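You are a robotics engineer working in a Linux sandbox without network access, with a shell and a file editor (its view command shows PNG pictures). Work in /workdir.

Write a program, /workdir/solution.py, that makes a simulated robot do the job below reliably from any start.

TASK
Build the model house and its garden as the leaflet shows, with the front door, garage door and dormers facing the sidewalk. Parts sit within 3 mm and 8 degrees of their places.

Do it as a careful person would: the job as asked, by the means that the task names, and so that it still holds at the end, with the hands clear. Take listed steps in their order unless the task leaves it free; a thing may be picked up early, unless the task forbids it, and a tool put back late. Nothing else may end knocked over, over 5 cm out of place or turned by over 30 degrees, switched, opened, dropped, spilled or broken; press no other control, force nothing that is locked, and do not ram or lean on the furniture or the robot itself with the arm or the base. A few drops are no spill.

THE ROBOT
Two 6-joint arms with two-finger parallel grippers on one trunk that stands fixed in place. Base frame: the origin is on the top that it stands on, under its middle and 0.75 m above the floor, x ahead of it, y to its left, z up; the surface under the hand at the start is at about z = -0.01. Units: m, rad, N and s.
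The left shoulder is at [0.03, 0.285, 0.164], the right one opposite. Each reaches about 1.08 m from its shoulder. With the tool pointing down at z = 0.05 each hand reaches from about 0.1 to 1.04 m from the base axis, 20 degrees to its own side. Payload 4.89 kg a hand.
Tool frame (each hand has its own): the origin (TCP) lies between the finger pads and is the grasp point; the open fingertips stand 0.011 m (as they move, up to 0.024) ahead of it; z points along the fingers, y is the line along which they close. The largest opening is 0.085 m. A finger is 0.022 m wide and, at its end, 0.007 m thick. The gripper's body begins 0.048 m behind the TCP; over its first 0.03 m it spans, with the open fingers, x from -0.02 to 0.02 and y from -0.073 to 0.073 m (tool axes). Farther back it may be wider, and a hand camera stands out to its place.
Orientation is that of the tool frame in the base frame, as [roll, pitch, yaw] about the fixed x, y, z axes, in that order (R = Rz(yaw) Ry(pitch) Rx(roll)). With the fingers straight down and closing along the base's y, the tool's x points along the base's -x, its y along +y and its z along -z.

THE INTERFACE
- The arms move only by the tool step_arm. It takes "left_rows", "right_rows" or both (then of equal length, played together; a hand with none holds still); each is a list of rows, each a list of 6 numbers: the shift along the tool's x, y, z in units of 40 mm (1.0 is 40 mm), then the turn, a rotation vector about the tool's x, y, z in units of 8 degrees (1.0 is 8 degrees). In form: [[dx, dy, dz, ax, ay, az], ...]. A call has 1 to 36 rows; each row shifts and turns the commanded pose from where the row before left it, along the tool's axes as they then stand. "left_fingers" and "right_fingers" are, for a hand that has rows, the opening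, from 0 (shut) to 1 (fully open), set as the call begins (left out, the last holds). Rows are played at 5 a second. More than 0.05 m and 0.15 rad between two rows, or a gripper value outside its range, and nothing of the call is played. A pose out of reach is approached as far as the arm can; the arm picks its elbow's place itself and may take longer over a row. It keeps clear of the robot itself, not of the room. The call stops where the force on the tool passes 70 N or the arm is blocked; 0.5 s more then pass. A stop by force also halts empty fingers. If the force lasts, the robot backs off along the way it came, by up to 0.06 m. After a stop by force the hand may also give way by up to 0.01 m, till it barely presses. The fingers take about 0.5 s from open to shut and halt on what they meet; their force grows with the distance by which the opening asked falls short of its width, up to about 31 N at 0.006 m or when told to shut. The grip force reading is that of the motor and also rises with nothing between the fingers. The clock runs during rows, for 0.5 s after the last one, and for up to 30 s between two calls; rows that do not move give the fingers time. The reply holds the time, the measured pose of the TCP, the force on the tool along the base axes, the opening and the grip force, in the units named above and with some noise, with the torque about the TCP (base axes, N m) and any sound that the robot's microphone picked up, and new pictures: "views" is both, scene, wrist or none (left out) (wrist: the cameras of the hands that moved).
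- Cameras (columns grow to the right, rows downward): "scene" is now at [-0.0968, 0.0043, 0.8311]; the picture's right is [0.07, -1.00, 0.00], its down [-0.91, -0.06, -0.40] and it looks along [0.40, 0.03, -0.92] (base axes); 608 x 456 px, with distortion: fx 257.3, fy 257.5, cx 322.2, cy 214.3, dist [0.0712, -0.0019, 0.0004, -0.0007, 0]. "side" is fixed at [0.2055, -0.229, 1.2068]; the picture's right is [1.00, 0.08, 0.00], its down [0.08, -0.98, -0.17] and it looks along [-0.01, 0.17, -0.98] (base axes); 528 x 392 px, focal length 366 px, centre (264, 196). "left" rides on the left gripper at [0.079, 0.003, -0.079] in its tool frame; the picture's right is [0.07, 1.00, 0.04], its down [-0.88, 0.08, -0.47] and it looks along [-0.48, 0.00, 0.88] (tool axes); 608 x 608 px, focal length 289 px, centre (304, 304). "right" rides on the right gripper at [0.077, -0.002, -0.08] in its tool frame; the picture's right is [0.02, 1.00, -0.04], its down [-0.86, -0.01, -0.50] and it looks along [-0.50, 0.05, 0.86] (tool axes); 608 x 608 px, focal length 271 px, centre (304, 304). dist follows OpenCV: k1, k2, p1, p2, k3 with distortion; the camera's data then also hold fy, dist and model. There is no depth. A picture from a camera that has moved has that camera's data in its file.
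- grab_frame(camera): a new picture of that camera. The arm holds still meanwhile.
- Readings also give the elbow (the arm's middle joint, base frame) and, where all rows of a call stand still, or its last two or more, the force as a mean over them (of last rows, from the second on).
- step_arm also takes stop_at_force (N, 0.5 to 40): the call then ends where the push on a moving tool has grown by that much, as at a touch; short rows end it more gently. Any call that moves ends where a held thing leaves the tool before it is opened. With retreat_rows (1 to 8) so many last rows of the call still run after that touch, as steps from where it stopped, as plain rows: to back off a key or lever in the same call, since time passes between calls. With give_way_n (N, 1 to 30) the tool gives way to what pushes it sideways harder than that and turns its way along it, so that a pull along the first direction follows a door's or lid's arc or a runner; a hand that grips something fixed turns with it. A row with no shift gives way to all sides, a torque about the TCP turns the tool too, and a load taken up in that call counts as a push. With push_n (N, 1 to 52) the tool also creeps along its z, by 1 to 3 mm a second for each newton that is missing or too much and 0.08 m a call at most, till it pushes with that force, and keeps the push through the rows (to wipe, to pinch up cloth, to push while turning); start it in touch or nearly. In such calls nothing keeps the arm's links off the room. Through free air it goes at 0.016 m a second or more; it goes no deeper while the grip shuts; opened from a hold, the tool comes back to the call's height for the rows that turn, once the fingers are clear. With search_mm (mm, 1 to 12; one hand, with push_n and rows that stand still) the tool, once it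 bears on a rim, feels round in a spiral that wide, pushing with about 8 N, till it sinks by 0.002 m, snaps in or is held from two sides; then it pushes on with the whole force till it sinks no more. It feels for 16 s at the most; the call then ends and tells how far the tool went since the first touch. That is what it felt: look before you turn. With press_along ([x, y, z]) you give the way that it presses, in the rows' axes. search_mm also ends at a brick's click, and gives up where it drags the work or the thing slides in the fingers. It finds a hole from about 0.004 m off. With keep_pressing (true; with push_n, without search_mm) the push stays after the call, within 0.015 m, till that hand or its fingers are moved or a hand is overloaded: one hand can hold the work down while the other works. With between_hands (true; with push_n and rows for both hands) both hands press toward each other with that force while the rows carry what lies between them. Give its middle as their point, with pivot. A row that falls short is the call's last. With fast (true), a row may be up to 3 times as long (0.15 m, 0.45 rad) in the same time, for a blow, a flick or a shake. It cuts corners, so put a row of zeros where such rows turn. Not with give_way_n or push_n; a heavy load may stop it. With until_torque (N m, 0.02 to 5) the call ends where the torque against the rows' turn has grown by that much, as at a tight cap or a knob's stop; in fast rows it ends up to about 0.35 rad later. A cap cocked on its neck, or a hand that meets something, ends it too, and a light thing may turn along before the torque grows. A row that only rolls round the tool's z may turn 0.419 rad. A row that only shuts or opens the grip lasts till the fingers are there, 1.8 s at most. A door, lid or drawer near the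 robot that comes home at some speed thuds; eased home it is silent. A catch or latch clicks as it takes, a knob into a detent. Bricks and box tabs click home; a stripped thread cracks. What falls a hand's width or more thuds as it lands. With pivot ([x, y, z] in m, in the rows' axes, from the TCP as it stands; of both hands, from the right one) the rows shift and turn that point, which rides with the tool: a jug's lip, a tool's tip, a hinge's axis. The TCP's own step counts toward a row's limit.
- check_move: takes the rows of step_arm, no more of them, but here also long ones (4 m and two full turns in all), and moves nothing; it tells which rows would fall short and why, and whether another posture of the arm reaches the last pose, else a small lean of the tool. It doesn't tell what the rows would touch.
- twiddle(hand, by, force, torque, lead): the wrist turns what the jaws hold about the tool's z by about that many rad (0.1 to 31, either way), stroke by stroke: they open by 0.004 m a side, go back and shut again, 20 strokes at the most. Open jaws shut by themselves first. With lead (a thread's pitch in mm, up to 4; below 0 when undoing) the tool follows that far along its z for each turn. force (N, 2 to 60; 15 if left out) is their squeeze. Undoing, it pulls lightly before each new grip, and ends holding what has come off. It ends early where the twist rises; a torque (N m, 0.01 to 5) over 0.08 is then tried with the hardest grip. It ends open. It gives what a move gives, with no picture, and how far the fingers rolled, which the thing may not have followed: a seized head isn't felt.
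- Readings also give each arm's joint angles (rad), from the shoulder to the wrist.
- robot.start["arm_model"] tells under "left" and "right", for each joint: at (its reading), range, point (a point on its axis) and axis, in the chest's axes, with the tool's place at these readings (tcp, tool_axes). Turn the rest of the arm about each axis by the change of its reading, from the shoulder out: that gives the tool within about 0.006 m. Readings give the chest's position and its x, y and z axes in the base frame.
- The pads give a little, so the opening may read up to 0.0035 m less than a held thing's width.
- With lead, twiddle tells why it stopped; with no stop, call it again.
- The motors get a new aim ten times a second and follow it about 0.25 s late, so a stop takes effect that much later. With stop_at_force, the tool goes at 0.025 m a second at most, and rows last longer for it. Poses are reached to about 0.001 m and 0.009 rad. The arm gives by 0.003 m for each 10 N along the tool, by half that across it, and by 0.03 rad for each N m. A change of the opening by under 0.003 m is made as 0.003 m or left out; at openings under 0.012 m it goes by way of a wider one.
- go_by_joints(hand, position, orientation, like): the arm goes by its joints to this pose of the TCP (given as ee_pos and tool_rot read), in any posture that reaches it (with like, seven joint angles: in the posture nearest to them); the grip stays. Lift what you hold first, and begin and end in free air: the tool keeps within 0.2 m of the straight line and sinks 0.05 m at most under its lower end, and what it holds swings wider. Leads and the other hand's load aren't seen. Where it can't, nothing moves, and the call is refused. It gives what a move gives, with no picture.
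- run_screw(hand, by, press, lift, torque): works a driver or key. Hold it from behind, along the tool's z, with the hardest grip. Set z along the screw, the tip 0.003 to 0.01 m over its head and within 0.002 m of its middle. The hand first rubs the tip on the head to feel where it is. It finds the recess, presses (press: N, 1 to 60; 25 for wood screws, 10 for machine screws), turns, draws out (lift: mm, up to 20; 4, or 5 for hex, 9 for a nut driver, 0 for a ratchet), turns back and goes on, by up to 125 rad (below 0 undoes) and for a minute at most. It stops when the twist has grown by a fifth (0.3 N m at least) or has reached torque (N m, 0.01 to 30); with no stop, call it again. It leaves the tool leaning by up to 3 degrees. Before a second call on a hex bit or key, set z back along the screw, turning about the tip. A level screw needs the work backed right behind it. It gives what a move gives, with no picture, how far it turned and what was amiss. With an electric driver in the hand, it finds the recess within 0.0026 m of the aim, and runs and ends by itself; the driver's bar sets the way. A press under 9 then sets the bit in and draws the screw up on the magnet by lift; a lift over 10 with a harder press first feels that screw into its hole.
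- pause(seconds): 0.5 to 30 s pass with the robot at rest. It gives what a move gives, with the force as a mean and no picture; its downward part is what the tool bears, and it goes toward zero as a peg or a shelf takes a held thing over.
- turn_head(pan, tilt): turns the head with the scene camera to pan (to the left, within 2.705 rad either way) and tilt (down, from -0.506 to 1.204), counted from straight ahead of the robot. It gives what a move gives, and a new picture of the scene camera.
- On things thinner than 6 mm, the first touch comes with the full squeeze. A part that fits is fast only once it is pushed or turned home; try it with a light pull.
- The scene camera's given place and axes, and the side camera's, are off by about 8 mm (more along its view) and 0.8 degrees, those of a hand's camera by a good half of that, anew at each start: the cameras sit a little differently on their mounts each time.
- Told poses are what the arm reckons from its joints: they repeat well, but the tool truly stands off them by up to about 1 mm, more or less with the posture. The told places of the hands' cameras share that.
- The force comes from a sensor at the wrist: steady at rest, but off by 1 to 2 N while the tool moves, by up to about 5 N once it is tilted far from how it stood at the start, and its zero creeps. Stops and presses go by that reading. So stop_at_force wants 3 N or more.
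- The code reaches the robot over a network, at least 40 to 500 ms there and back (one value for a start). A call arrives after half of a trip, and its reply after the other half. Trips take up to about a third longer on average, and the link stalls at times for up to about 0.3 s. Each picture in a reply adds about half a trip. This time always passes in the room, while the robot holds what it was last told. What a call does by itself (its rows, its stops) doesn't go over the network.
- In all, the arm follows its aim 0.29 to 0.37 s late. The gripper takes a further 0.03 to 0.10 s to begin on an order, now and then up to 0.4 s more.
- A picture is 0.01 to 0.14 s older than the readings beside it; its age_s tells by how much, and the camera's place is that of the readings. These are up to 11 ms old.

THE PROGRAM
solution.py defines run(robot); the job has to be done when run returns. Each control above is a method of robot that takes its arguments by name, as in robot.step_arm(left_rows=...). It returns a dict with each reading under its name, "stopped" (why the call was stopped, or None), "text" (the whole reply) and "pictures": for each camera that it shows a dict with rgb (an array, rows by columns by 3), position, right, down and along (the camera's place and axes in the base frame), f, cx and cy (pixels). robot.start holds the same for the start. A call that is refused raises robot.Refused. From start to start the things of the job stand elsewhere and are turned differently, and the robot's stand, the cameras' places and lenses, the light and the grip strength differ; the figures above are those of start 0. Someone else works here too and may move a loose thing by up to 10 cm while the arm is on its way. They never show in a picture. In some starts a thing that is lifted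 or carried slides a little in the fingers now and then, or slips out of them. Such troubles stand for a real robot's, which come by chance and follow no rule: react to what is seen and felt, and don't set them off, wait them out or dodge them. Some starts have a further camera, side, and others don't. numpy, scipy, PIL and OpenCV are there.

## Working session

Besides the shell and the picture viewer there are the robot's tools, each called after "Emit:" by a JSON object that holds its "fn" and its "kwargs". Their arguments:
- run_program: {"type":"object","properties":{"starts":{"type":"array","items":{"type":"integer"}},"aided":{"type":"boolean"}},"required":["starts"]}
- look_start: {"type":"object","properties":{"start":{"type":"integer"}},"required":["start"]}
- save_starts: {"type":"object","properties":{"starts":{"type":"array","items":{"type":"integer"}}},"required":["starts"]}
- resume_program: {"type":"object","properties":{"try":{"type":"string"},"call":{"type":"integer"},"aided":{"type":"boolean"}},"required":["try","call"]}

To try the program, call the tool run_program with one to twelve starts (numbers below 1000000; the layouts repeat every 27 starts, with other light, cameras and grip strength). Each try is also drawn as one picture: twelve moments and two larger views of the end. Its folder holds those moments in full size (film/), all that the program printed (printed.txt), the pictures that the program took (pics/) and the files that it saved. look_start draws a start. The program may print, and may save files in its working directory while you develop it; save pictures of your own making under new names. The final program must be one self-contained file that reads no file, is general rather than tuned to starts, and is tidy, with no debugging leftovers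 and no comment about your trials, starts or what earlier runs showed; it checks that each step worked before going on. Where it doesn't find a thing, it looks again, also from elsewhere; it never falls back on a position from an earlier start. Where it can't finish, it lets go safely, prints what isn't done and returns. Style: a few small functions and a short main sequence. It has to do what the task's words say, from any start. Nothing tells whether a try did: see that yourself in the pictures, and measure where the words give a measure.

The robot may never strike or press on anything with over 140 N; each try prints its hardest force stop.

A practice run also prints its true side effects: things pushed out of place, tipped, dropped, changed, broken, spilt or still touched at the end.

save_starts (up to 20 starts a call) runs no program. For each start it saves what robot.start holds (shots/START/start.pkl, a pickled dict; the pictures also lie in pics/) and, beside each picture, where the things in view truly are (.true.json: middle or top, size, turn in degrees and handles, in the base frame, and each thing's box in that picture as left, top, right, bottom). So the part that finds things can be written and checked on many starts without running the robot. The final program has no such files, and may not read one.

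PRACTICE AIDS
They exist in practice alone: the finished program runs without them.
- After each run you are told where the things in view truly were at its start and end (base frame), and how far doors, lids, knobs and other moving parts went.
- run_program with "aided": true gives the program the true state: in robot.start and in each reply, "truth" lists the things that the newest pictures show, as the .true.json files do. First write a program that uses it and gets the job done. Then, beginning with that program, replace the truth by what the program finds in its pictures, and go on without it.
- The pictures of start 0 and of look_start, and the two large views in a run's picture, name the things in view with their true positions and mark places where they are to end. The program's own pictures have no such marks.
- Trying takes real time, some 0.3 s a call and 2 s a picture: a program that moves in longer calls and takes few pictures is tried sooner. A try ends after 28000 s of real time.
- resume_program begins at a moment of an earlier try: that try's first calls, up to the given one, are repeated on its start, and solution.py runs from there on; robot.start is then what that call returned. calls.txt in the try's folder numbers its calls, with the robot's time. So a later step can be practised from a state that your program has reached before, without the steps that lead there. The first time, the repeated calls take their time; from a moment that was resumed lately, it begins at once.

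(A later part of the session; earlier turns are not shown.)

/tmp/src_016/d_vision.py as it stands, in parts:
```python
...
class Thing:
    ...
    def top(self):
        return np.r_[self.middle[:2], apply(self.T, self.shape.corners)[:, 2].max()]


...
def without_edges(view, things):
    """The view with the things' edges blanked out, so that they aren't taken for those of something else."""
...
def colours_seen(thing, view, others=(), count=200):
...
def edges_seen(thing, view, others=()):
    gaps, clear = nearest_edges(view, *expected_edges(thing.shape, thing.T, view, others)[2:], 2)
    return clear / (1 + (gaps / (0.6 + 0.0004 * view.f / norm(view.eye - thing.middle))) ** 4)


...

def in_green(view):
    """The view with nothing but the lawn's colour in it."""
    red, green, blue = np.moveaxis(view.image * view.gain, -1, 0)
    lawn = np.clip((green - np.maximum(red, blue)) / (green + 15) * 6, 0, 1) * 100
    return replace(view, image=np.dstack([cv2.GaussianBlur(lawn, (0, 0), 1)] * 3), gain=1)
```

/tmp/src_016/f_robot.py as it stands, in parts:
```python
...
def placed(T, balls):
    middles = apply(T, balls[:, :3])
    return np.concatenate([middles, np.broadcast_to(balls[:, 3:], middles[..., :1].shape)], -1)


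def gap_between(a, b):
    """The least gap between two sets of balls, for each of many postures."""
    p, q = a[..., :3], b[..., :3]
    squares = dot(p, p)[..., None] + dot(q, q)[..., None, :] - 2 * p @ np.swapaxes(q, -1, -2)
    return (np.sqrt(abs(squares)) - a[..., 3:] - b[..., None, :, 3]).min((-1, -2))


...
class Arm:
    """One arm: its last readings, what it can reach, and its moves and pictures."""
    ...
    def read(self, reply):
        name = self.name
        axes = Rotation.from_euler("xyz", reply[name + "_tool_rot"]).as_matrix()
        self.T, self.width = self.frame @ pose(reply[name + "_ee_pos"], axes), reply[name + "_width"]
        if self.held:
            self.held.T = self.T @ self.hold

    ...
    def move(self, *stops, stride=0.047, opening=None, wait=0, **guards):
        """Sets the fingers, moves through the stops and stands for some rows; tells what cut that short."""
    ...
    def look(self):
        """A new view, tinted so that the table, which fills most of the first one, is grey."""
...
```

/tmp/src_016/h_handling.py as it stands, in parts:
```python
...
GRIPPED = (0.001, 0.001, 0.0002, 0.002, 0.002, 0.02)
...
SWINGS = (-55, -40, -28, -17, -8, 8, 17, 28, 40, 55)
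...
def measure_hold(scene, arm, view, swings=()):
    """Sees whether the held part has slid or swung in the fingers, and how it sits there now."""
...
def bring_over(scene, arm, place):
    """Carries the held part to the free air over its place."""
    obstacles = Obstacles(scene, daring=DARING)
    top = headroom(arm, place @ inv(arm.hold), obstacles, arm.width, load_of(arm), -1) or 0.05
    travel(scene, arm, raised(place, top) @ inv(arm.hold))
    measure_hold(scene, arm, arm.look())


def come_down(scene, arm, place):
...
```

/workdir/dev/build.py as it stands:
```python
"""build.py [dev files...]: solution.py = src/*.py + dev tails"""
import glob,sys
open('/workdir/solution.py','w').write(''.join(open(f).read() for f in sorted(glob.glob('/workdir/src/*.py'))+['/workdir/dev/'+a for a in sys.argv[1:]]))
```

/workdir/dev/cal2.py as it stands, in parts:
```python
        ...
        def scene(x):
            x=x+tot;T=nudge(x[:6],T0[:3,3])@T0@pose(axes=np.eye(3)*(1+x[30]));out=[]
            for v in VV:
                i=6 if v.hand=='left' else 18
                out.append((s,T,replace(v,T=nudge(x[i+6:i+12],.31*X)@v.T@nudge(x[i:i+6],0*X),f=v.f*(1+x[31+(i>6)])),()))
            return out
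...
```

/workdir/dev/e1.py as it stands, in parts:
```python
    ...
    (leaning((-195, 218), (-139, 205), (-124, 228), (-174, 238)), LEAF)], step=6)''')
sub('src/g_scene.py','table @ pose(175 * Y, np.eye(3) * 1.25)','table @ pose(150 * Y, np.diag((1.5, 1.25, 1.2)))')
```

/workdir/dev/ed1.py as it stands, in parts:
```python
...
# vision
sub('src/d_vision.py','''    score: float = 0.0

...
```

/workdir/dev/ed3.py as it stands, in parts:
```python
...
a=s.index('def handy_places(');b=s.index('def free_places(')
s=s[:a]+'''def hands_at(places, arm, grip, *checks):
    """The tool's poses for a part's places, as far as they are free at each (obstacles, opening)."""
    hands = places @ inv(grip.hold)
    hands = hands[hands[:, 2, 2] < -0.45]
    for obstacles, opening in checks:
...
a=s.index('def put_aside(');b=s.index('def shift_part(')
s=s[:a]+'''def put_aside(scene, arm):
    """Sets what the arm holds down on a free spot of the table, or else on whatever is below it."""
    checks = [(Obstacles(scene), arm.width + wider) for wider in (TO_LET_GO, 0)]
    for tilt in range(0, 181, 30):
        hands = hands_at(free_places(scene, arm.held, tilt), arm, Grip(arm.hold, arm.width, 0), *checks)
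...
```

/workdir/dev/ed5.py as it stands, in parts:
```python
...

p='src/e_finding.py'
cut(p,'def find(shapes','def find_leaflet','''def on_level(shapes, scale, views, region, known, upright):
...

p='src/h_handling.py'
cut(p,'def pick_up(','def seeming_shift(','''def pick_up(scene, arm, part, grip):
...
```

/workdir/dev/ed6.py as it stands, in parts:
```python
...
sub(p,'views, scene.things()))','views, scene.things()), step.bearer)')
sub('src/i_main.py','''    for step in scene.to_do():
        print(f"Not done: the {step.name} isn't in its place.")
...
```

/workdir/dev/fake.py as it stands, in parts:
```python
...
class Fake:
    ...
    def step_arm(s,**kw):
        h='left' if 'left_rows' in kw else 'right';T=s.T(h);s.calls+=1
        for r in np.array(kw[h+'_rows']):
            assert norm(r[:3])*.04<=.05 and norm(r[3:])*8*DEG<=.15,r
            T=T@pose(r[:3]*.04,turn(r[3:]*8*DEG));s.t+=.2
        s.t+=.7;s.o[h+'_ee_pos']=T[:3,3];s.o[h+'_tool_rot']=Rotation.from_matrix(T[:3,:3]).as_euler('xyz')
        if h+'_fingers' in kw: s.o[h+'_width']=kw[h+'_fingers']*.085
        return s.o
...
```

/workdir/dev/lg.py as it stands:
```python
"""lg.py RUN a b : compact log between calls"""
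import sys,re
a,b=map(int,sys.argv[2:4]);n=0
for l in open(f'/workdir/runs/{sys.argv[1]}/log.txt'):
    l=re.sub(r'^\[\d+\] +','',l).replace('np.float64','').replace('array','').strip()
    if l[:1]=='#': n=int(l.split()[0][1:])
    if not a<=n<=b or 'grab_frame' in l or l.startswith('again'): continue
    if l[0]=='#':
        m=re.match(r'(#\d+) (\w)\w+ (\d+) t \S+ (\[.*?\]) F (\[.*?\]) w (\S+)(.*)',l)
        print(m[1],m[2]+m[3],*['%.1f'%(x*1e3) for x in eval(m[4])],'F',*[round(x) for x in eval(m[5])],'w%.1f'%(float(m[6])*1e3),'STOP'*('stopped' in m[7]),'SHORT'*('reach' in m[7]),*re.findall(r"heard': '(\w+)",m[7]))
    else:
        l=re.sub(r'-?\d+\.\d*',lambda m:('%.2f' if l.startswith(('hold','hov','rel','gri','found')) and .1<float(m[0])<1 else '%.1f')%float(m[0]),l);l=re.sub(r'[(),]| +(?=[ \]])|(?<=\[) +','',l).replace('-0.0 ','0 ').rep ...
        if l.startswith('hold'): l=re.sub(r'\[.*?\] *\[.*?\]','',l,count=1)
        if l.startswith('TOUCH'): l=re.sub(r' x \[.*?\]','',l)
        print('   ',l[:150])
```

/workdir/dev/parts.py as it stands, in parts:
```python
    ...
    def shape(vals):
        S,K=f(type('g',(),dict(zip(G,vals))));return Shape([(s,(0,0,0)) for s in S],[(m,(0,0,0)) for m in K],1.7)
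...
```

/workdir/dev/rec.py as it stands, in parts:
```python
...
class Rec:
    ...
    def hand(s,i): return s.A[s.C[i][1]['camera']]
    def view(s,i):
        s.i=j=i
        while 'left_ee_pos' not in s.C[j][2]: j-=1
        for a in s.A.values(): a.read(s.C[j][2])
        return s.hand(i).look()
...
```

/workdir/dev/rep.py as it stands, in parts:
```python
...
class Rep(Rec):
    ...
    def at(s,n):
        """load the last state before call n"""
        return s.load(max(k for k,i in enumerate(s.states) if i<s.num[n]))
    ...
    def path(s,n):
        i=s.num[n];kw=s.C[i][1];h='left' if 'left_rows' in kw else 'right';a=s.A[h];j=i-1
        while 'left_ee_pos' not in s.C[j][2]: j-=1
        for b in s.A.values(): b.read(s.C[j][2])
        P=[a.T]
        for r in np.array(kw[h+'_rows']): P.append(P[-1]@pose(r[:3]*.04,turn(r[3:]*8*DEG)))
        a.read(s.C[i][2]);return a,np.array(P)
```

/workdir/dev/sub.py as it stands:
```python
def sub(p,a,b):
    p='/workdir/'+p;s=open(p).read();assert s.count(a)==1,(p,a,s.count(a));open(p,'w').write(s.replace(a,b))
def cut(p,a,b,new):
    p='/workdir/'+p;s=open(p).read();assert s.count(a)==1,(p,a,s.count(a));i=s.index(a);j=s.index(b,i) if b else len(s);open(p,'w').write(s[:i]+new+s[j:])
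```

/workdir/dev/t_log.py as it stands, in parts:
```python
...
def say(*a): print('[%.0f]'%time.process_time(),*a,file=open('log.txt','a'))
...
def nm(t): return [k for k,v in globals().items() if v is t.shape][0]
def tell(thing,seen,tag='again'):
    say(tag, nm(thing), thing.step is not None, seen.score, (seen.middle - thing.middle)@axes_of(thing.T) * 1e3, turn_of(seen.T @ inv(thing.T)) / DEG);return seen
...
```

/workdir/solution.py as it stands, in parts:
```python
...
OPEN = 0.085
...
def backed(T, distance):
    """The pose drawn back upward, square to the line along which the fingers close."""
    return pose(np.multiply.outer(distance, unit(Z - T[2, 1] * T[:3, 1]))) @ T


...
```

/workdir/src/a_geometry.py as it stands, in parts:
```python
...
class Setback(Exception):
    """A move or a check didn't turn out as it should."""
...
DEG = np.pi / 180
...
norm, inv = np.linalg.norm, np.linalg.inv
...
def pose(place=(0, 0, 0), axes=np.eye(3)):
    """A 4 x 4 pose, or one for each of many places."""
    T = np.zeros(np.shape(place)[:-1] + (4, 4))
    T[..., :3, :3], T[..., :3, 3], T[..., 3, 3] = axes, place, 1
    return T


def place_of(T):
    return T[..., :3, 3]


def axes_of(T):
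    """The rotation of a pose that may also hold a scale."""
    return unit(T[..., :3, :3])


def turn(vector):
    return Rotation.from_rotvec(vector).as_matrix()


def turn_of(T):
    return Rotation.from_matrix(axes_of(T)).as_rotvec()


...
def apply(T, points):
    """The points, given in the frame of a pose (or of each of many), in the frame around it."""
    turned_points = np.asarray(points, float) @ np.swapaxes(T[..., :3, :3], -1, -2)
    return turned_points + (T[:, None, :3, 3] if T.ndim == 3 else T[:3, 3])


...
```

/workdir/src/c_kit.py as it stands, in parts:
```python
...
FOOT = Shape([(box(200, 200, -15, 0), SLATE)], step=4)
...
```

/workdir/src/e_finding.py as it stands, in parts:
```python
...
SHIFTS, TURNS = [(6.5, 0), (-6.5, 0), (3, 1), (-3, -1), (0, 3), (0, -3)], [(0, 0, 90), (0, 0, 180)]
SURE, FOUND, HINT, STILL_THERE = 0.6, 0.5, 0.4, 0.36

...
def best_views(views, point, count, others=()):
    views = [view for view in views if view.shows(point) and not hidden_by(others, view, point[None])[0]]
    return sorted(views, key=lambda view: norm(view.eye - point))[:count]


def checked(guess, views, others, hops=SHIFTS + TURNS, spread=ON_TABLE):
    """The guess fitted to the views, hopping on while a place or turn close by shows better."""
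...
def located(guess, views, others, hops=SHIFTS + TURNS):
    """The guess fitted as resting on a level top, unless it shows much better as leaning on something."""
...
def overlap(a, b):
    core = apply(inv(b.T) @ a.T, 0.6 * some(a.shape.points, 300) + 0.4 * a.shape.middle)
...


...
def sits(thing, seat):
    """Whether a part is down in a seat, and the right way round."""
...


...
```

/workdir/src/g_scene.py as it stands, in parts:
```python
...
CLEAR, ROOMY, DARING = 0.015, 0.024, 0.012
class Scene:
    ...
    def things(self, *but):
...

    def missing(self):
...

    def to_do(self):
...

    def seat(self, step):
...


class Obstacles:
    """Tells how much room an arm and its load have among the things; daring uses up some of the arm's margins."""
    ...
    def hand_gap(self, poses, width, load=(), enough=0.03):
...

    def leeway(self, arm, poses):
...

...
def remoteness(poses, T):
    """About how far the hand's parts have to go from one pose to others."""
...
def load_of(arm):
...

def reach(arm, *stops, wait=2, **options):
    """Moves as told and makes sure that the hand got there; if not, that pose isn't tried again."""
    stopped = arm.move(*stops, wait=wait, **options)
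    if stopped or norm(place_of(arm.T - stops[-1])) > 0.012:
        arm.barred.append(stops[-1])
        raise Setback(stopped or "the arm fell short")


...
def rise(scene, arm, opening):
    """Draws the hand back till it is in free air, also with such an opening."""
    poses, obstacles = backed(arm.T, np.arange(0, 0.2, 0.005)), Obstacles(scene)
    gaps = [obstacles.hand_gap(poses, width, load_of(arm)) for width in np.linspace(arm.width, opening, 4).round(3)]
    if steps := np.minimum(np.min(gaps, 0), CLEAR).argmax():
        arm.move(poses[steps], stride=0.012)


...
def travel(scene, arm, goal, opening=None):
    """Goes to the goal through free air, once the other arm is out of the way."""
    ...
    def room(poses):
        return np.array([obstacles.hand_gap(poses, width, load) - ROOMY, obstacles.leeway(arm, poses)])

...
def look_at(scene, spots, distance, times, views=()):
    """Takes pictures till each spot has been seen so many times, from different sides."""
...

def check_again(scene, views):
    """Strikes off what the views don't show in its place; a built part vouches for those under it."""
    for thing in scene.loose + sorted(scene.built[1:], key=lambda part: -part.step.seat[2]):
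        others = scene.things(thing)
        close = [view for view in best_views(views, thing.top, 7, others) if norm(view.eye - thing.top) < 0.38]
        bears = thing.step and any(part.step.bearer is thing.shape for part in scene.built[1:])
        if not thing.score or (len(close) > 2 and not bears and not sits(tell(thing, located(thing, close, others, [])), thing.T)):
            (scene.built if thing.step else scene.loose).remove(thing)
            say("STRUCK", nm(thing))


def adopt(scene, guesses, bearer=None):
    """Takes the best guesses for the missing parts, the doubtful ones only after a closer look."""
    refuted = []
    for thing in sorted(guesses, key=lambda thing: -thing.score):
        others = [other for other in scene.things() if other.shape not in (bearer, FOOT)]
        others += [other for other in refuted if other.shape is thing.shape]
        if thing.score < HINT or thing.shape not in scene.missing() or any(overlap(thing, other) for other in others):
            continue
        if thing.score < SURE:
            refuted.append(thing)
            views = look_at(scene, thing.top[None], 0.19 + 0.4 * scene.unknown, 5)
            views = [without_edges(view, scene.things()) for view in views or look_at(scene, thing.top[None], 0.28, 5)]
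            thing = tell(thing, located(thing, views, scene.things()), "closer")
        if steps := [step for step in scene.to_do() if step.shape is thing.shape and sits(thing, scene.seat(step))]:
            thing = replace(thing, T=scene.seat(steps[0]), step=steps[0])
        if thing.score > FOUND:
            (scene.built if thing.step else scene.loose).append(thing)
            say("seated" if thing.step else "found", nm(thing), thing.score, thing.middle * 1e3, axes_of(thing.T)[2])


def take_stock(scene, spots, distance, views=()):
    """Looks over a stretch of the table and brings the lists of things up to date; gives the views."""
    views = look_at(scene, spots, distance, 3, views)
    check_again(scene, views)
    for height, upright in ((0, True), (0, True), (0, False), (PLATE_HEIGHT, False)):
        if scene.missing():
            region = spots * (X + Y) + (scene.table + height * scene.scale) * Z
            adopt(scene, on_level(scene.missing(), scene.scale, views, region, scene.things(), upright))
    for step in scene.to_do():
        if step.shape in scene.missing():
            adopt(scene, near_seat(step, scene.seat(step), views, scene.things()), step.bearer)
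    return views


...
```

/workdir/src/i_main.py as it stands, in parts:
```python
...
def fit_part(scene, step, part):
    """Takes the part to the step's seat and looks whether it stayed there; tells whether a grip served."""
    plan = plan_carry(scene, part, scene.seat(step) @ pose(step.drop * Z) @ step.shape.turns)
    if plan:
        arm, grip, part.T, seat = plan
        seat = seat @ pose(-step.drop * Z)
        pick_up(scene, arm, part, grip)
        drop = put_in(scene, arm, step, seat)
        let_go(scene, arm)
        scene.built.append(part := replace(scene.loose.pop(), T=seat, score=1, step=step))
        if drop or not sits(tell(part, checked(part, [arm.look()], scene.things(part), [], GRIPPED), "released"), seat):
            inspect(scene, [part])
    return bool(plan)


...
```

```bash
cd /workdir/dev; cat q26.py | head -40; python3 lg.py 016_start157 270 284 | cut -c1-200; ls ../runs/018_start157; head -c 3000 ../runs/018_start157/printed.txt
```

```text
"""grips used on long parts"""
from rep import *
import re
for f in sorted(glob.glob('../runs/01[456]_*/log.txt')):
    run=f.split('/')[2];r=Rep(run,520);out=[];step=None;want=False
    for l in open(f):
        w=l.split()[1:]
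        if w and w[0][0]=='#': n=int(w[0][1:])
        if n not in r.num: break
        if w[:1]==['=====']: step=' '.join(w[1:])
        if w[:1]==['gripped'] and step in('main roof',):
            r.at(n);v=r.view(r.num[n]);a=r.hand(r.num[n]);part=min(r.scene.loose,key=lambda t:norm((t.middle-place_of(a.T))[:2]));hold=inv(a.T)@part.T;t=apply(inv(hold),fingertips(a.width)*Z)
            out.append('x%.0f z%.1f t%.0f N%.0f'%(t[0],t[2],np.arcsin(axes_of(hold)[2,0])/DEG,r.C[r.num[n-1]][2][a.name+'_grip_force']));want=True
        if w[:1]==['hold'] and want: want=False;out.append(w[1]+'%.0f'%float(re.findall(r'-?\d+\.\d*',l)[6]))
    print(run[-3:],*out,end='; ',flush=True)
#270 l9 328.9 -24.3 93.5 F 0 -1 0 w50.4  
#271 l14 329.3 -24.6 85.9 F 0 -1 1 w50.4 STOP 
    hold SAME 0.82 0.82 
    TOUCH upper floor 1 left 0.4 drop [0.0] off [0.1 0.1 0.4] seat [-0.2 -0.1 -0.4] aside [0 0 0.0] left
#273 l5 329.4 -24.6 85.9 F 0 -1 1 w56.9  
#274 l5 329.4 -24.4 115.9 F 0 -1 0 w56.9  
    released UPPER_FLOOR True 0.84 [-0.2 0 0.37] [0.1 0 -0.1]
    ===== main roof
#276 l36 -116.0 847.1 355.9 F 0 -1 0 w56.9  
#277 l8 -308.0 727.4 355.3 F 0 0 0 w56.9  
#278 r36 635.0 -568.6 344.0 F 0 0 0 w67.7  
#279 r36 94.7 265.7 37.1 F 0 -1 0 w67.7  
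#280 r2 94.7 265.7 37.3 F 0 -1 0 w67.7  
    hover 0.82 [0.11 0.11 0.0]
#282 r11 94.5 265.6 17.1 F 0 -1 0 w67.7  
#283 r5 94.5 265.6 17.3 F 1 -1 3 w55.3  
    gripped 0.77 [-0.3 0.1 0.0] 55.3 55.1
calls.txt
film
film.png
pics
printed.txt
solution.py
0 [('brick ground floor', [0.329, -0.024, 0.032], -83.0), ('upper floor', [0.329, -0.025, 0.066], -83.0), ('main roof', [0.11, 0.286, 0.01], -126.0), ('garage roof', [0.337, -0.124, 0.054], -82.0), ('porch roof', [0.287, -0.016, 0.053], 97.0)]
(0.0192, -1.0, [0.09, 0.09, 0.02]) [('main roof', [0.11, 0.286, 0.013], -126.0)]
(0.0284, -0.7, [0.09, 0.09, 0.03]) [('main roof', [0.11, 0.286, 0.022], -126.0)]
(0.0396, -0.7, [0.13, 0.07, 0.02]) [('main roof', [0.11, 0.286, 0.034], -126.0)]
(0.0504, -1.9, [0.04, 0.11, -0.02]) [('main roof', [0.11, 0.286, 0.043], -126.0)]
(0.0623, -1.6, [-0.01, 0.04, -0.08]) [('main roof', [0.111, 0.288, 0.051], -127.0)]
(0.0734, -1.8, [0.04, 0.01, -0.13]) [('main roof', [0.111, 0.288, 0.059], -127.0)]
(0.0851, -1.8, [0.09, 0.04, -0.04]) [('main roof', [0.112, 0.288, 0.066], -127.0)]
(0.0964, -2.1, [0.0, 0.07, -0.06]) [('main roof', [0.111, 0.287, 0.074], -127.0)]
(0.1087, -1.6, [0.07, 0.03, -0.03]) [('main roof', [0.111, 0.287, 0.083], -127.0)]
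(0.1193, -1.5, [0.0, 0.0, -0.06]) [('main roof', [0.11, 0.286, 0.091], -127.0)]
(0.1288, -1.4, [0.06, -0.01, -0.02]) [('main roof', [0.11, 0.287, 0.099], -127.0)]
(0.1316, -0.9, [0.11, 0.08, 0.04]) [('main roof', [0.11, 0.286, 0.102], -127.0)]
```

```bash
cd /workdir/dev; cat > q29.py <<'E'
"""how near did loads pass the stands"""
from rep import *
import re
for f in sorted(glob.glob('../runs/01[2456]_*/log.txt')):
    run=f.split('/')[2];r=Rep(run,560);out=[];want=None
    for l in open(f):
        w=l.split()[1:]
        if w and w[0][0]=='#': n=int(w[0][1:])
        if n+4 not in r.num: break
        if w[:1]==['gripped']:
            try: r.at(n)
            except Exception: break
            v=r.view(r.num[n]);a=r.hand(r.num[n]);part=min(r.scene.loose,key=lambda t:norm((t.middle-place_of(a.T))[:2]));hold=inv(a.T)@part.T
            P=[];k=n+1
            while r.C[r.num[k]][0]=='step_arm': P+=list(r.path(k)[1]);k+=1
            if not P: continue
            pts=apply(np.array(P)@hold,part.shape.points).reshape(-1,3);pts=pts[(pts[:,2]>.04)&(pts[:,2]<.11)]
            want=None
            for b in r.scene.arms:
                d=norm((pts-b.shoulder)[:,:2],axis=1)
                if len(d) and d.min()<.135: q=pts[d.argmin()]-b.shoulder;want='%s by %s near %s r%.0f az%.0f'%(nm(part),a.name,b.name,d.min()*1e3,np.arctan2(q[1],q[0])/DEG)
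        if w[:1]==['hold'] and want: print(run,n,want,w[1],w[2][:4],flush=True);want=None
E
python3 q29.py
```

```text
012_start3 410 ROUND_TREE by left near right r116 az44 (np.float64(0.6), arra
012_start8 129 GROUND_FLOOR by right near left r130 az-10 (np.float64(0.94), arra
014_start112 450 MAIN_ROOF by right near left r120 az-76 SLID (np.
014_start119 170 GARAGE_ROOF by left near right r110 az9 (np.float64(0.88), arra
014_start120 183 GARAGE_ROOF by left near right r129 az88 (np.float64(0.94), arra
014_start121 334 HEDGE by left near right r132 az41 SLID (np.
015_start135 149 GROUND_FLOOR by right near left r119 az-116 SAME 0.83
015_start140 290 MAIN_ROOF by right near left r106 az-82 SAME 0.90
015_start144 268 GARAGE by right near left r130 az-3 SAME 0.87
015_start144 498 PORCH_ROOF by left near right r127 az0 SAME 0.79
015_start152 127 GROUND_FLOOR by right near left r107 az8 SAME 0.90
016_start154 136 DECK by left near right r135 az10 SLID 0.40
016_start154 355 DORMER by left near right r108 az47 SAME 0.82
016_start157 114 DECK by left near right r90 az1 SLID 0.28
016_start157 288 MAIN_ROOF by right near left r91 az-40 SLID 0.65
016_start158 140 DECK by left near right r117 az51 SLID 0.66
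016_start160 305 MAIN_ROOF by right near left r104 az-35 SAME 0.84
016_start166 267 MAIN_ROOF by right near left r119 az-76 SAME 0.89
016_start174 176 GARAGE_ROOF by left near right r129 az88 SAME 0.92
```

```bash
cd /workdir/dev; cp -r ../src /tmp/src_018; cat > ed7.py <<'E'
from sub import *
# front and back
sub('src/d_vision.py','''def in_green(view):''','''def turned_round(thing):
    return replace(thing, T=thing.T @ pose(axes=turn(180 * DEG * Z)))


def frontness(thing, views, others):
    """By how many points the views show a part better this way round than back to front."""
    if len(thing.shape.turns) > 1:
        return np.inf
    return sum(sign * (np.r_[edges_seen(way, view, others), colours_seen(way, view, others, 9999)] - 0.5).sum()
               for sign, way in ((1, thing), (-1, turned_round(thing)))
               for view in best_views(views, thing.top, 12, others))


def in_green(view):''')
sub('src/e_finding.py','SURE, FOUND, HINT, STILL_THERE = 0.6, 0.5, 0.4, 0.36','SURE, FOUND, HINT, STILL_THERE, PLAIN_FRONT = 0.6, 0.5, 0.4, 0.36, 100')
cut('src/g_scene.py','def check_again(','def take_stock','''def check_again(scene, views):
    """Strikes off what the views don't show in its place; a built part vouches for those under it."""
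    for thing in scene.loose + sorted(scene.built[1:], key=lambda part: -part.step.seat[2]):
        others = scene.things(thing)
        close = [view for view in best_views(views, thing.top, 7, others) if norm(view.eye - thing.top) < 0.38]
        bears = thing.step and any(part.step.bearer is thing.shape for part in scene.built[1:])
        gone = len(close) > 2 and not bears and (
            not sits(tell(thing, located(thing, close, others, [])), thing.T)
            or frontness(thing, close, others) < -PLAIN_FRONT / 2)
        if gone or not thing.score:
            (scene.built if thing.step else scene.loose).remove(thing)
            say("STRUCK", nm(thing))


def adopt(scene, guesses, views, bearer=None):
    """Takes the best guesses for the missing parts, the doubtful ones only after a closer look."""
    refuted = []
    for thing in sorted(guesses, key=lambda thing: -thing.score):
        others = [other for other in scene.things() if other.shape not in (bearer, FOOT)]
        others += [other for other in refuted if other.shape is thing.shape]
        if thing.score < HINT or thing.shape not in scene.missing() or any(overlap(thing, other) for other in others):
            continue
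        known, closer = scene.things(), []
        if thing.score < SURE or abs(frontness(thing, views, known)) < PLAIN_FRONT:
            refuted.append(thing)
            closer = look_at(scene, thing.top[None], 0.19 + 0.4 * scene.unknown, 5)
            closer = [without_edges(view, known) for view in closer or look_at(scene, thing.top[None], 0.28, 5)]
            thing = tell(thing, located(thing, closer, known), "closer")
        if frontness(thing, views + closer, known) < 0:
            thing = turned_round(thing)
        if steps := [step for step in scene.to_do() if step.shape is thing.shape and sits(thing, scene.seat(step))]:
            thing = replace(thing, T=scene.seat(steps[0]), step=steps[0])
        if thing.score > FOUND:
            (scene.built if thing.step else scene.loose).append(thing)
            say("seated" if thing.step else "found", nm(thing), thing.score, frontness(thing, views + closer, known), thing.middle * 1e3, axes_of(thing.T)[2])


''')
sub('src/g_scene.py','region, scene.things(), upright))','region, scene.things(), upright), views)')
sub('src/g_scene.py','views, scene.things()), step.bearer)','views, scene.things()), views, step.bearer)')
sub('src/i_main.py','''        if drop or not sits(tell(part, checked(part, [arm.look()], scene.things(part), [], GRIPPED), "released"), seat):
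''','''        needs_care = drop or len(step.shape.turns) == 1
        if needs_care or not sits(tell(part, checked(part, [arm.look()], scene.things(part), [], GRIPPED), "released"), seat):
''')
# loads keep off the arms' bases
sub('src/g_scene.py','''def reach(arm, *stops, wait=2, **options):
    """Moves as told and makes sure that the hand got there; if not, that pose isn't tried again."""
    stopped = arm.move(*stops, wait=wait, **options)
    if stopped or norm(place_of(arm.T - stops[-1])) > 0.012:
        arm.barred.append(stops[-1])
''','''def gaps_to_bases(arm, poses):
    """How far the arm's load, if it has one, keeps from the joints at the foot of both arms."""
    joints = np.array([(*each.shoulder[:2], 0.08, 0.1) for each in (arm, arm.other)])
    return [gap_between(placed(poses, balls), joints) for balls in load_of(arm)]


def reach(arm, *stops, wait=2, **options):
    """Moves as told and makes sure that the hand got there; if not, it backs off and that pose isn't tried again."""
    start = arm.T
    stopped = arm.move(*stops, wait=wait, **options)
    if stopped or norm(place_of(arm.T - stops[-1])) > 0.012:
        way = np.concatenate([arm.way(a, b, 0.005) for a, b in pairwise((start, *stops))])
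        arm.move(*way[remoteness(way, arm.T).argmin()::-4][1:4], stride=0.012)
        arm.barred.append(stops[-1])
''')
sub('src/g_scene.py','''    if steps := np.minimum(np.min(gaps, 0), CLEAR).argmax():''','''    gaps += map(np.minimum.accumulate, gaps_to_bases(arm, poses))
    if steps := np.minimum(np.min(gaps, 0), CLEAR).argmax():''')
sub('src/g_scene.py','''        return np.array([obstacles.hand_gap(poses, width, load) - ROOMY, obstacles.leeway(arm, poses)])''','''        return np.array([obstacles.hand_gap(poses, width, load) - ROOMY, obstacles.leeway(arm, poses),
                         *(gaps - CLEAR for gaps in gaps_to_bases(arm, poses))])''')
sub('src/h_handling.py','''    measure_hold(scene, arm, arm.look())

''','''    measure_hold(scene, arm, arm.look(), SWINGS if arm.held.shape.radius > 60 else ())
    if norm(turn_of(arm.held.T @ inv(place))) > 12 * DEG:
        raise Setback("a part has swung in the fingers")

''')
E
python3 ed7.py
grep -l "slipped out" ../runs/01*/log.txt | while read f; do echo $f; grep -B6 "slipped out" $f | grep -v grab_frame | cut -c1-150 | grep -E "gripped|#|=====" | tail -5; done; cat q18.py fake.py | head -90
```

```text
../runs/011_start16/log.txt
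[49]   #142 left 13 t 420.6 [0.2774, 0.2053, 0.0369] F [0.1, -0.9, -0.1] w 0.0705  
[49]   #143 left 5 t 422.8 [0.2772, 0.2054, 0.0369] F [0.3, 0.1, -0.4] w 0.0583  
[50] gripped 0.7602228798215552 [-0.4553 -0.0835  0.1109] 58.3 58.4
[50]   #145 left 4 t 424.8 [0.2773, 0.2055, 0.056] F [0.5, -0.4, -0.8] w 0.0557 stopped in row 4 (left hand): the held thing left the tool; the comman
../runs/012_start3/log.txt
[63]   #247 left 10 t 727.1 [0.6457, 0.2163, 0.0141] F [0.1, 0.1, 0.7] w 0.0684  
[63]   #248 left 5 t 729.6 [0.6455, 0.2162, 0.0142] F [-0.1, -0.7, 2.1] w 0.0568  
[63] gripped 0.7485705599196337 [-0.0345 -0.6226  0.4493] 56.800000000000004 56.7
[63]   #250 left 4 t 732.4 [0.6451, 0.2161, 0.0339] F [-0.3, 0.4, -1.3] w 0.0568  
[63]   #251 left 28 t 734.7 [0.6457, 0.2172, 0.1288] F [-0.2, 0.0, -0.3] w 0.0536 stopped in row 5 (left hand): the held thing left the tool; the comm
../runs/014_start120/log.txt
[61]   #248 left 12 t 722.9 [0.5985, 0.3018, 0.0322] F [-0.3, 0.4, 0.4] w 0.0634  
[61]   #249 left 5 t 725.3 [0.5984, 0.3018, 0.0322] F [-0.2, 0.1, 0.3] w 0.0508  
[61] gripped 0.8689198929214895 [ 0.284   0.0802 -0.1524] 50.8 50.9
[61]   #251 left 4 t 727.8 [0.598, 0.3017, 0.0471] F [-0.3, 0.2, -1.4] w 0.0508  
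[61]   #252 left 28 t 729.9 [0.5963, 0.3005, 0.1075] F [-0.3, 0.2, -0.5] w 0.0475 stopped in row 5 (left hand): the held thing left the tool; the comm
../runs/014_start122/log.txt
[56]   #146 left 14 t 449.4 [0.2872, 0.5065, 0.0428] F [0.1, -0.3, 0.8] w 0.0693  
[56]   #147 left 5 t 456.0 [0.2872, 0.5065, 0.0426] F [0.3, -0.3, 0.7] w 0.0567  
[56] gripped 0.9003066758669965 [-0.0831  0.4525  0.5473] 56.7 56.7
[56]   #149 left 4 t 457.9 [0.2876, 0.5063, 0.0623] F [0.3, -0.2, -2.3] w 0.0567  
[57]   #150 left 24 t 459.9 [0.3111, 0.4902, 0.1024] F [-0.4, 0.1, 0.4] w 0.0539 stopped in row 6 (left hand): the held thing left the tool; the comma
../runs/015_start140/log.txt
[101]   #248 left 13 t 801.1 [0.3611, 0.1613, 0.0334] F [0.0, -0.7, 0.4] w 0.066  
[101]   #249 left 5 t 803.8 [0.3612, 0.1614, 0.0336] F [-0.2, -0.4, 0.1] w 0.054  
[101] gripped 0.7850080017489283 [ 0.2801 -0.0963  0.1636] 54.0 53.900000000000006
[101]   #251 left 4 t 807.4 [0.361, 0.1612, 0.0537] F [-0.1, -0.8, -1.9] w 0.054  
[101]   #252 left 14 t 809.8 [0.3618, 0.1591, 0.1331] F [-0.1, 0.0, -0.4] w 0.0511 stopped in row 5 (left hand): the held thing left the tool; the com
../runs/015_start150/log.txt
[290]   #663 left 6 t 1851.8 [0.1153, 0.1365, 0.0513] F [2.2, 2.5, 5.3] w 0.0032  
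[290]   #665 left 17 t 1854.5 [0.1123, 0.1373, 0.0513] F [-0.3, 2.1, 1.7] w 0.0032 stopped in row 6 (left hand): the force on the tool changed by as m
[290]   #666 left 18 t 1858.6 [0.3547, 0.3422, 0.0818] F [-1.7, 2.9, 1.3] w 0.0 stopped in row 14 (left hand): the held thing left the tool; the comma
../runs/016_start157/log.txt
[89]   #295 right 13 t 772.7 [0.3323, -0.0484, 0.1139] F [0.3, 0.1, 0.1] w 0.0553 stopped in row 13 (right hand): the force on the tool changed by as 
[89]   #297 right 13 t 775.5 [0.3327, -0.0465, 0.1161] F [-0.4, 0.0, 2.3] w 0.0508 stopped in row 10 (right hand): the force on the tool changed by as
"""which tumbled poses can be handled"""
from rep import *
r=Rep('015_start135',200);r.load(0);sc=r.scene
class Done(Exception): pass
def pk(scene,arm,part,grip): info.update(arm=arm.name,tilt0=lean_of(part.T@inv(grip.hold)),w=grip.width,cost=grip.cost,hold=grip.hold)
def sd(scene,arm,place): info.update(place=place);raise Done
core.pick_up,core.set_down=pk,sd
core.say=lambda *a:info.update(say=a[2:5])
seen=set()
for st in STEPS:
    s=st.shape
    if s not in seen and (len(sys.argv)<2 or nameof(s) in sys.argv):
      seen.add(s)
      for rest in rests(s)[1:]:
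        part=Thing(s,pose((.42,.33,sc.table),turn(.6*Z)*sc.scale)@rest,1);sc.loose=[part];info={};t=time.process_time()
        p=plan_carry(sc,part,sc.seat(st)@pose(st.drop*Z)@s.turns)
        if p: out='direct cost %.1f'%p[1].cost
        else:
            try: out=shift_part(sc,part)
            except Done: out='shift %s hand %.0f>%.0f w%.0f cost %.1f up %s lands %.0f'%(info['say'],180-info['tilt0'],180-lean_of(info['place']@inv(info['hold'])),info['w']*1e3,info['cost'],axes_of(info['place'])[2].round(1),landing(s,info['place']))
        print(nameof(s),axes_of(rest)[2].round(1),out,'%.0fs'%(time.process_time()-t),flush=True)
    sc.built.append(Thing(s,sc.seat(st),1,st))
from geo import *
import time
class Fake:
    Refused=Exception
    def __init__(s,n):
        s.start=pickle.load(open(f'../shots/{n}/start.pkl','rb'));s.o=dict(s.start);s.t=0;s.calls=0
    def T(s,h): return pose(s.o[h+'_ee_pos'],Rotation.from_euler('xyz',s.o[h+'_tool_rot']).as_matrix())
    def step_arm(s,**kw):
        h='left' if 'left_rows' in kw else 'right';T=s.T(h);s.calls+=1
        for r in np.array(kw[h+'_rows']):
            assert norm(r[:3])*.04<=.05 and norm(r[3:])*8*DEG<=.15,r
            T=T@pose(r[:3]*.04,turn(r[3:]*8*DEG));s.t+=.2
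        s.t+=.7;s.o[h+'_ee_pos']=T[:3,3];s.o[h+'_tool_rot']=Rotation.from_matrix(T[:3,:3]).as_euler('xyz')
        if h+'_fingers' in kw: s.o[h+'_width']=kw[h+'_fingers']*.085
        return s.o
    def grab_frame(s,camera):
        p=dict(s.start['pictures'][camera]);T0=pose(s.start[camera+'_ee_pos'],Rotation.from_euler('xyz',s.start[camera+'_tool_rot']).as_matrix())
        C=s.T(camera)@inv(T0)@camera_pose(p);p.update(position=C[:3,3],right=C[:3,0],down=C[:3,1],along=C[:3,2]);return {'pictures':{camera:p}}
```

```bash
cd /workdir/dev; cat > q30.py <<'E'
"""travel with loads from near the stands"""
from rep import *
def mv(self,*stops,stride=.047,opening=None,wait=0,**k):
    for s in stops: PATH.extend(self.way(self.T,s,.005));self.T=s
    N.append(len(stops))
core.Arm.move=mv
for run,n in (('016_start157',284),('016_start157',114),('015_start140',290),('016_start160',305),('016_start154',355),('015_start152',127),('014_start119',170),('012_start3',410)):
    r=Rep(run,n+60)
    while r.C[r.num[n-1]][0]=='step_arm' and 'fingers' not in str(r.C[r.num[n-1]][1].keys()): n-=1
    r.at(n);sc=r.scene;v=r.view(r.num[n]);a=r.hand(r.num[n]);part=min(sc.loose,key=lambda t:norm((t.middle-place_of(a.T))[:2]));sc.loose.remove(part)
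    T0=a.T;k=n+1
    while r.C[r.num[k]][0]=='step_arm': r.path(k);k+=1
    goal=a.T;a.T=T0;a.held=part;a.hold=inv(a.T)@part.T;PATH=[];N=[];t=time.process_time()
    try: travel(sc,a,goal)
    except Setback as e: print(e)
    P=np.array(PATH);print(run,n,nm(part),N,'base gap %.0f'%(gaps_to_bases(a,P)[0].min()*1e3),'gaps',(Obstacles(sc).hand_gap(P,a.width,load_of(a))[:40:4]*1e3).round(),len(P),'%.1fs'%(time.process_time()-t))
E
python3 q30.py
```

```text
016_start157 284 MAIN_ROOF [1, 2] base gap 9 gaps [  1.   9.  17.  41.  58.  76.  93. 110. 127. 144.] 392 1.3sTraceback (most recent call last):
  File "/workdir/dev/q30.py", line 10, in <module>
    r.at(n);sc=r.scene;v=r.view(r.num[n]);a=r.hand(r.num[n]);part=min(sc.loose,key=lambda t:norm((t.middle-place_of(a.T))[:2]));sc.loose.remove(part)
                         ~~~~~~^^^^^^^^^^
  File "/workdir/dev/rec.py", line 21, in view
    return s.hand(i).look()
           ~~~~~~^^^
  File "/workdir/dev/rec.py", line 16, in hand
    def hand(s,i): return s.A[s.C[i][1]['camera']]
                              ~~~~~~~~~^^^^^^^^^^
KeyError: 'camera'
```

```bash
cd /workdir/dev; python3 - <<'E'
s=open('q30.py').read()
s=s.replace("('016_start157',284)","('016_start157',288)")
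import re
a=s.index("    while r.C[r.num[n-1]]");b=s.index("\n",a)
s=s[:a]+"    n-=1\n    while r.C[r.num[n]][0]=='step_arm': n-=1"+s[b:]
open('q30.py','w').write(s)
E
python3 q30.py
```

```text
016_start157 284 MAIN_ROOF [1, 2] base gap 9 gaps [  1.   9.  17.  41.  58.  76.  93. 110. 127. 144.] 392 1.3s
016_start157 111 DECK [1, 2] base gap 8 gaps [  1.   7.  14.  27.  45.  57.  69.  81.  93. 105.] 262 1.1s
015_start140 287 MAIN_ROOF [1, 3] base gap 16 gaps [ 1. 12. 17. 20. 23. 26. 29. 32. 35. 38.] 141 0.7s
016_start160 302 MAIN_ROOF [1, 3] base gap 12 gaps [  1.  13.  20.  31.  37.  54.  72.  90. 107. 125.] 281 1.0s
016_start154 352 DORMER [1, 2] base gap 15 gaps [  1.   8.  17.  28.  48.  59.  71.  82.  94. 105.] 305 0.9s
015_start152 123 GROUND_FLOOR [1, 2] base gap 11 gaps [  1.  14.  22.  22.  25.  65.  79.  94. 108. 122.] 359 1.3s
014_start119 167 GARAGE_ROOF [1, 2] base gap 11 gaps [ 1. 14. 18. 23. 29. 35. 40. 46. 52. 58.] 184 1.0s
012_start3 407 ROUND_TREE [1, 3] base gap 18 gaps [ 1.  8. 17. 21. 29. 31. 33. 36. 38. 40.] 136 0.5s
```

```bash
cd /workdir/dev; cat > t_drop.py <<'E'

# ---- dev harness: lets parts fall during the lift
_pick=pick_up;_rng=None;_dropped=Counter()
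def pick_up(scene,arm,part,grip):
    global _rng
    _rng=_rng or np.random.default_rng(int(scene.scale*1e9))
    _pick(scene,arm,part,grip)
    key=scene.to_do()[0].name;_dropped[key]+=1
    if _dropped[key]==1 and _rng.random()<P_DROP:
        h=_rng.uniform(.015,.075);say('FAULT',nm(part),round(h*1e3))
        arm.move(backed(arm.T,h),stride=.02);w=arm.opening;arm.held=None
        rows=[[*(axes_of(arm.T).T@np.r_[_rng.normal(size=2)*.002,.008]/.04),0,0,0]]*3
        arm.opening=min(w+.008,OPEN);arm.read(arm.robot.step_arm(**{arm.name+'_rows':[[float(x) for x in r] for r in rows],arm.name+'_fingers':arm.opening/OPEN}))
        raise Setback('harness slip')
P_DROP=.4
E
python3 build.py t_log.py t_drop.py; python3 -c "
import ast;ast.parse(open('/workdir/solution.py').read())"; sed -i 's/re.findall(r.-?\\d+\\.\\d\*.,l)\[-1\]\[:5\]/&/' sm.py
```

```text
(no output)
```

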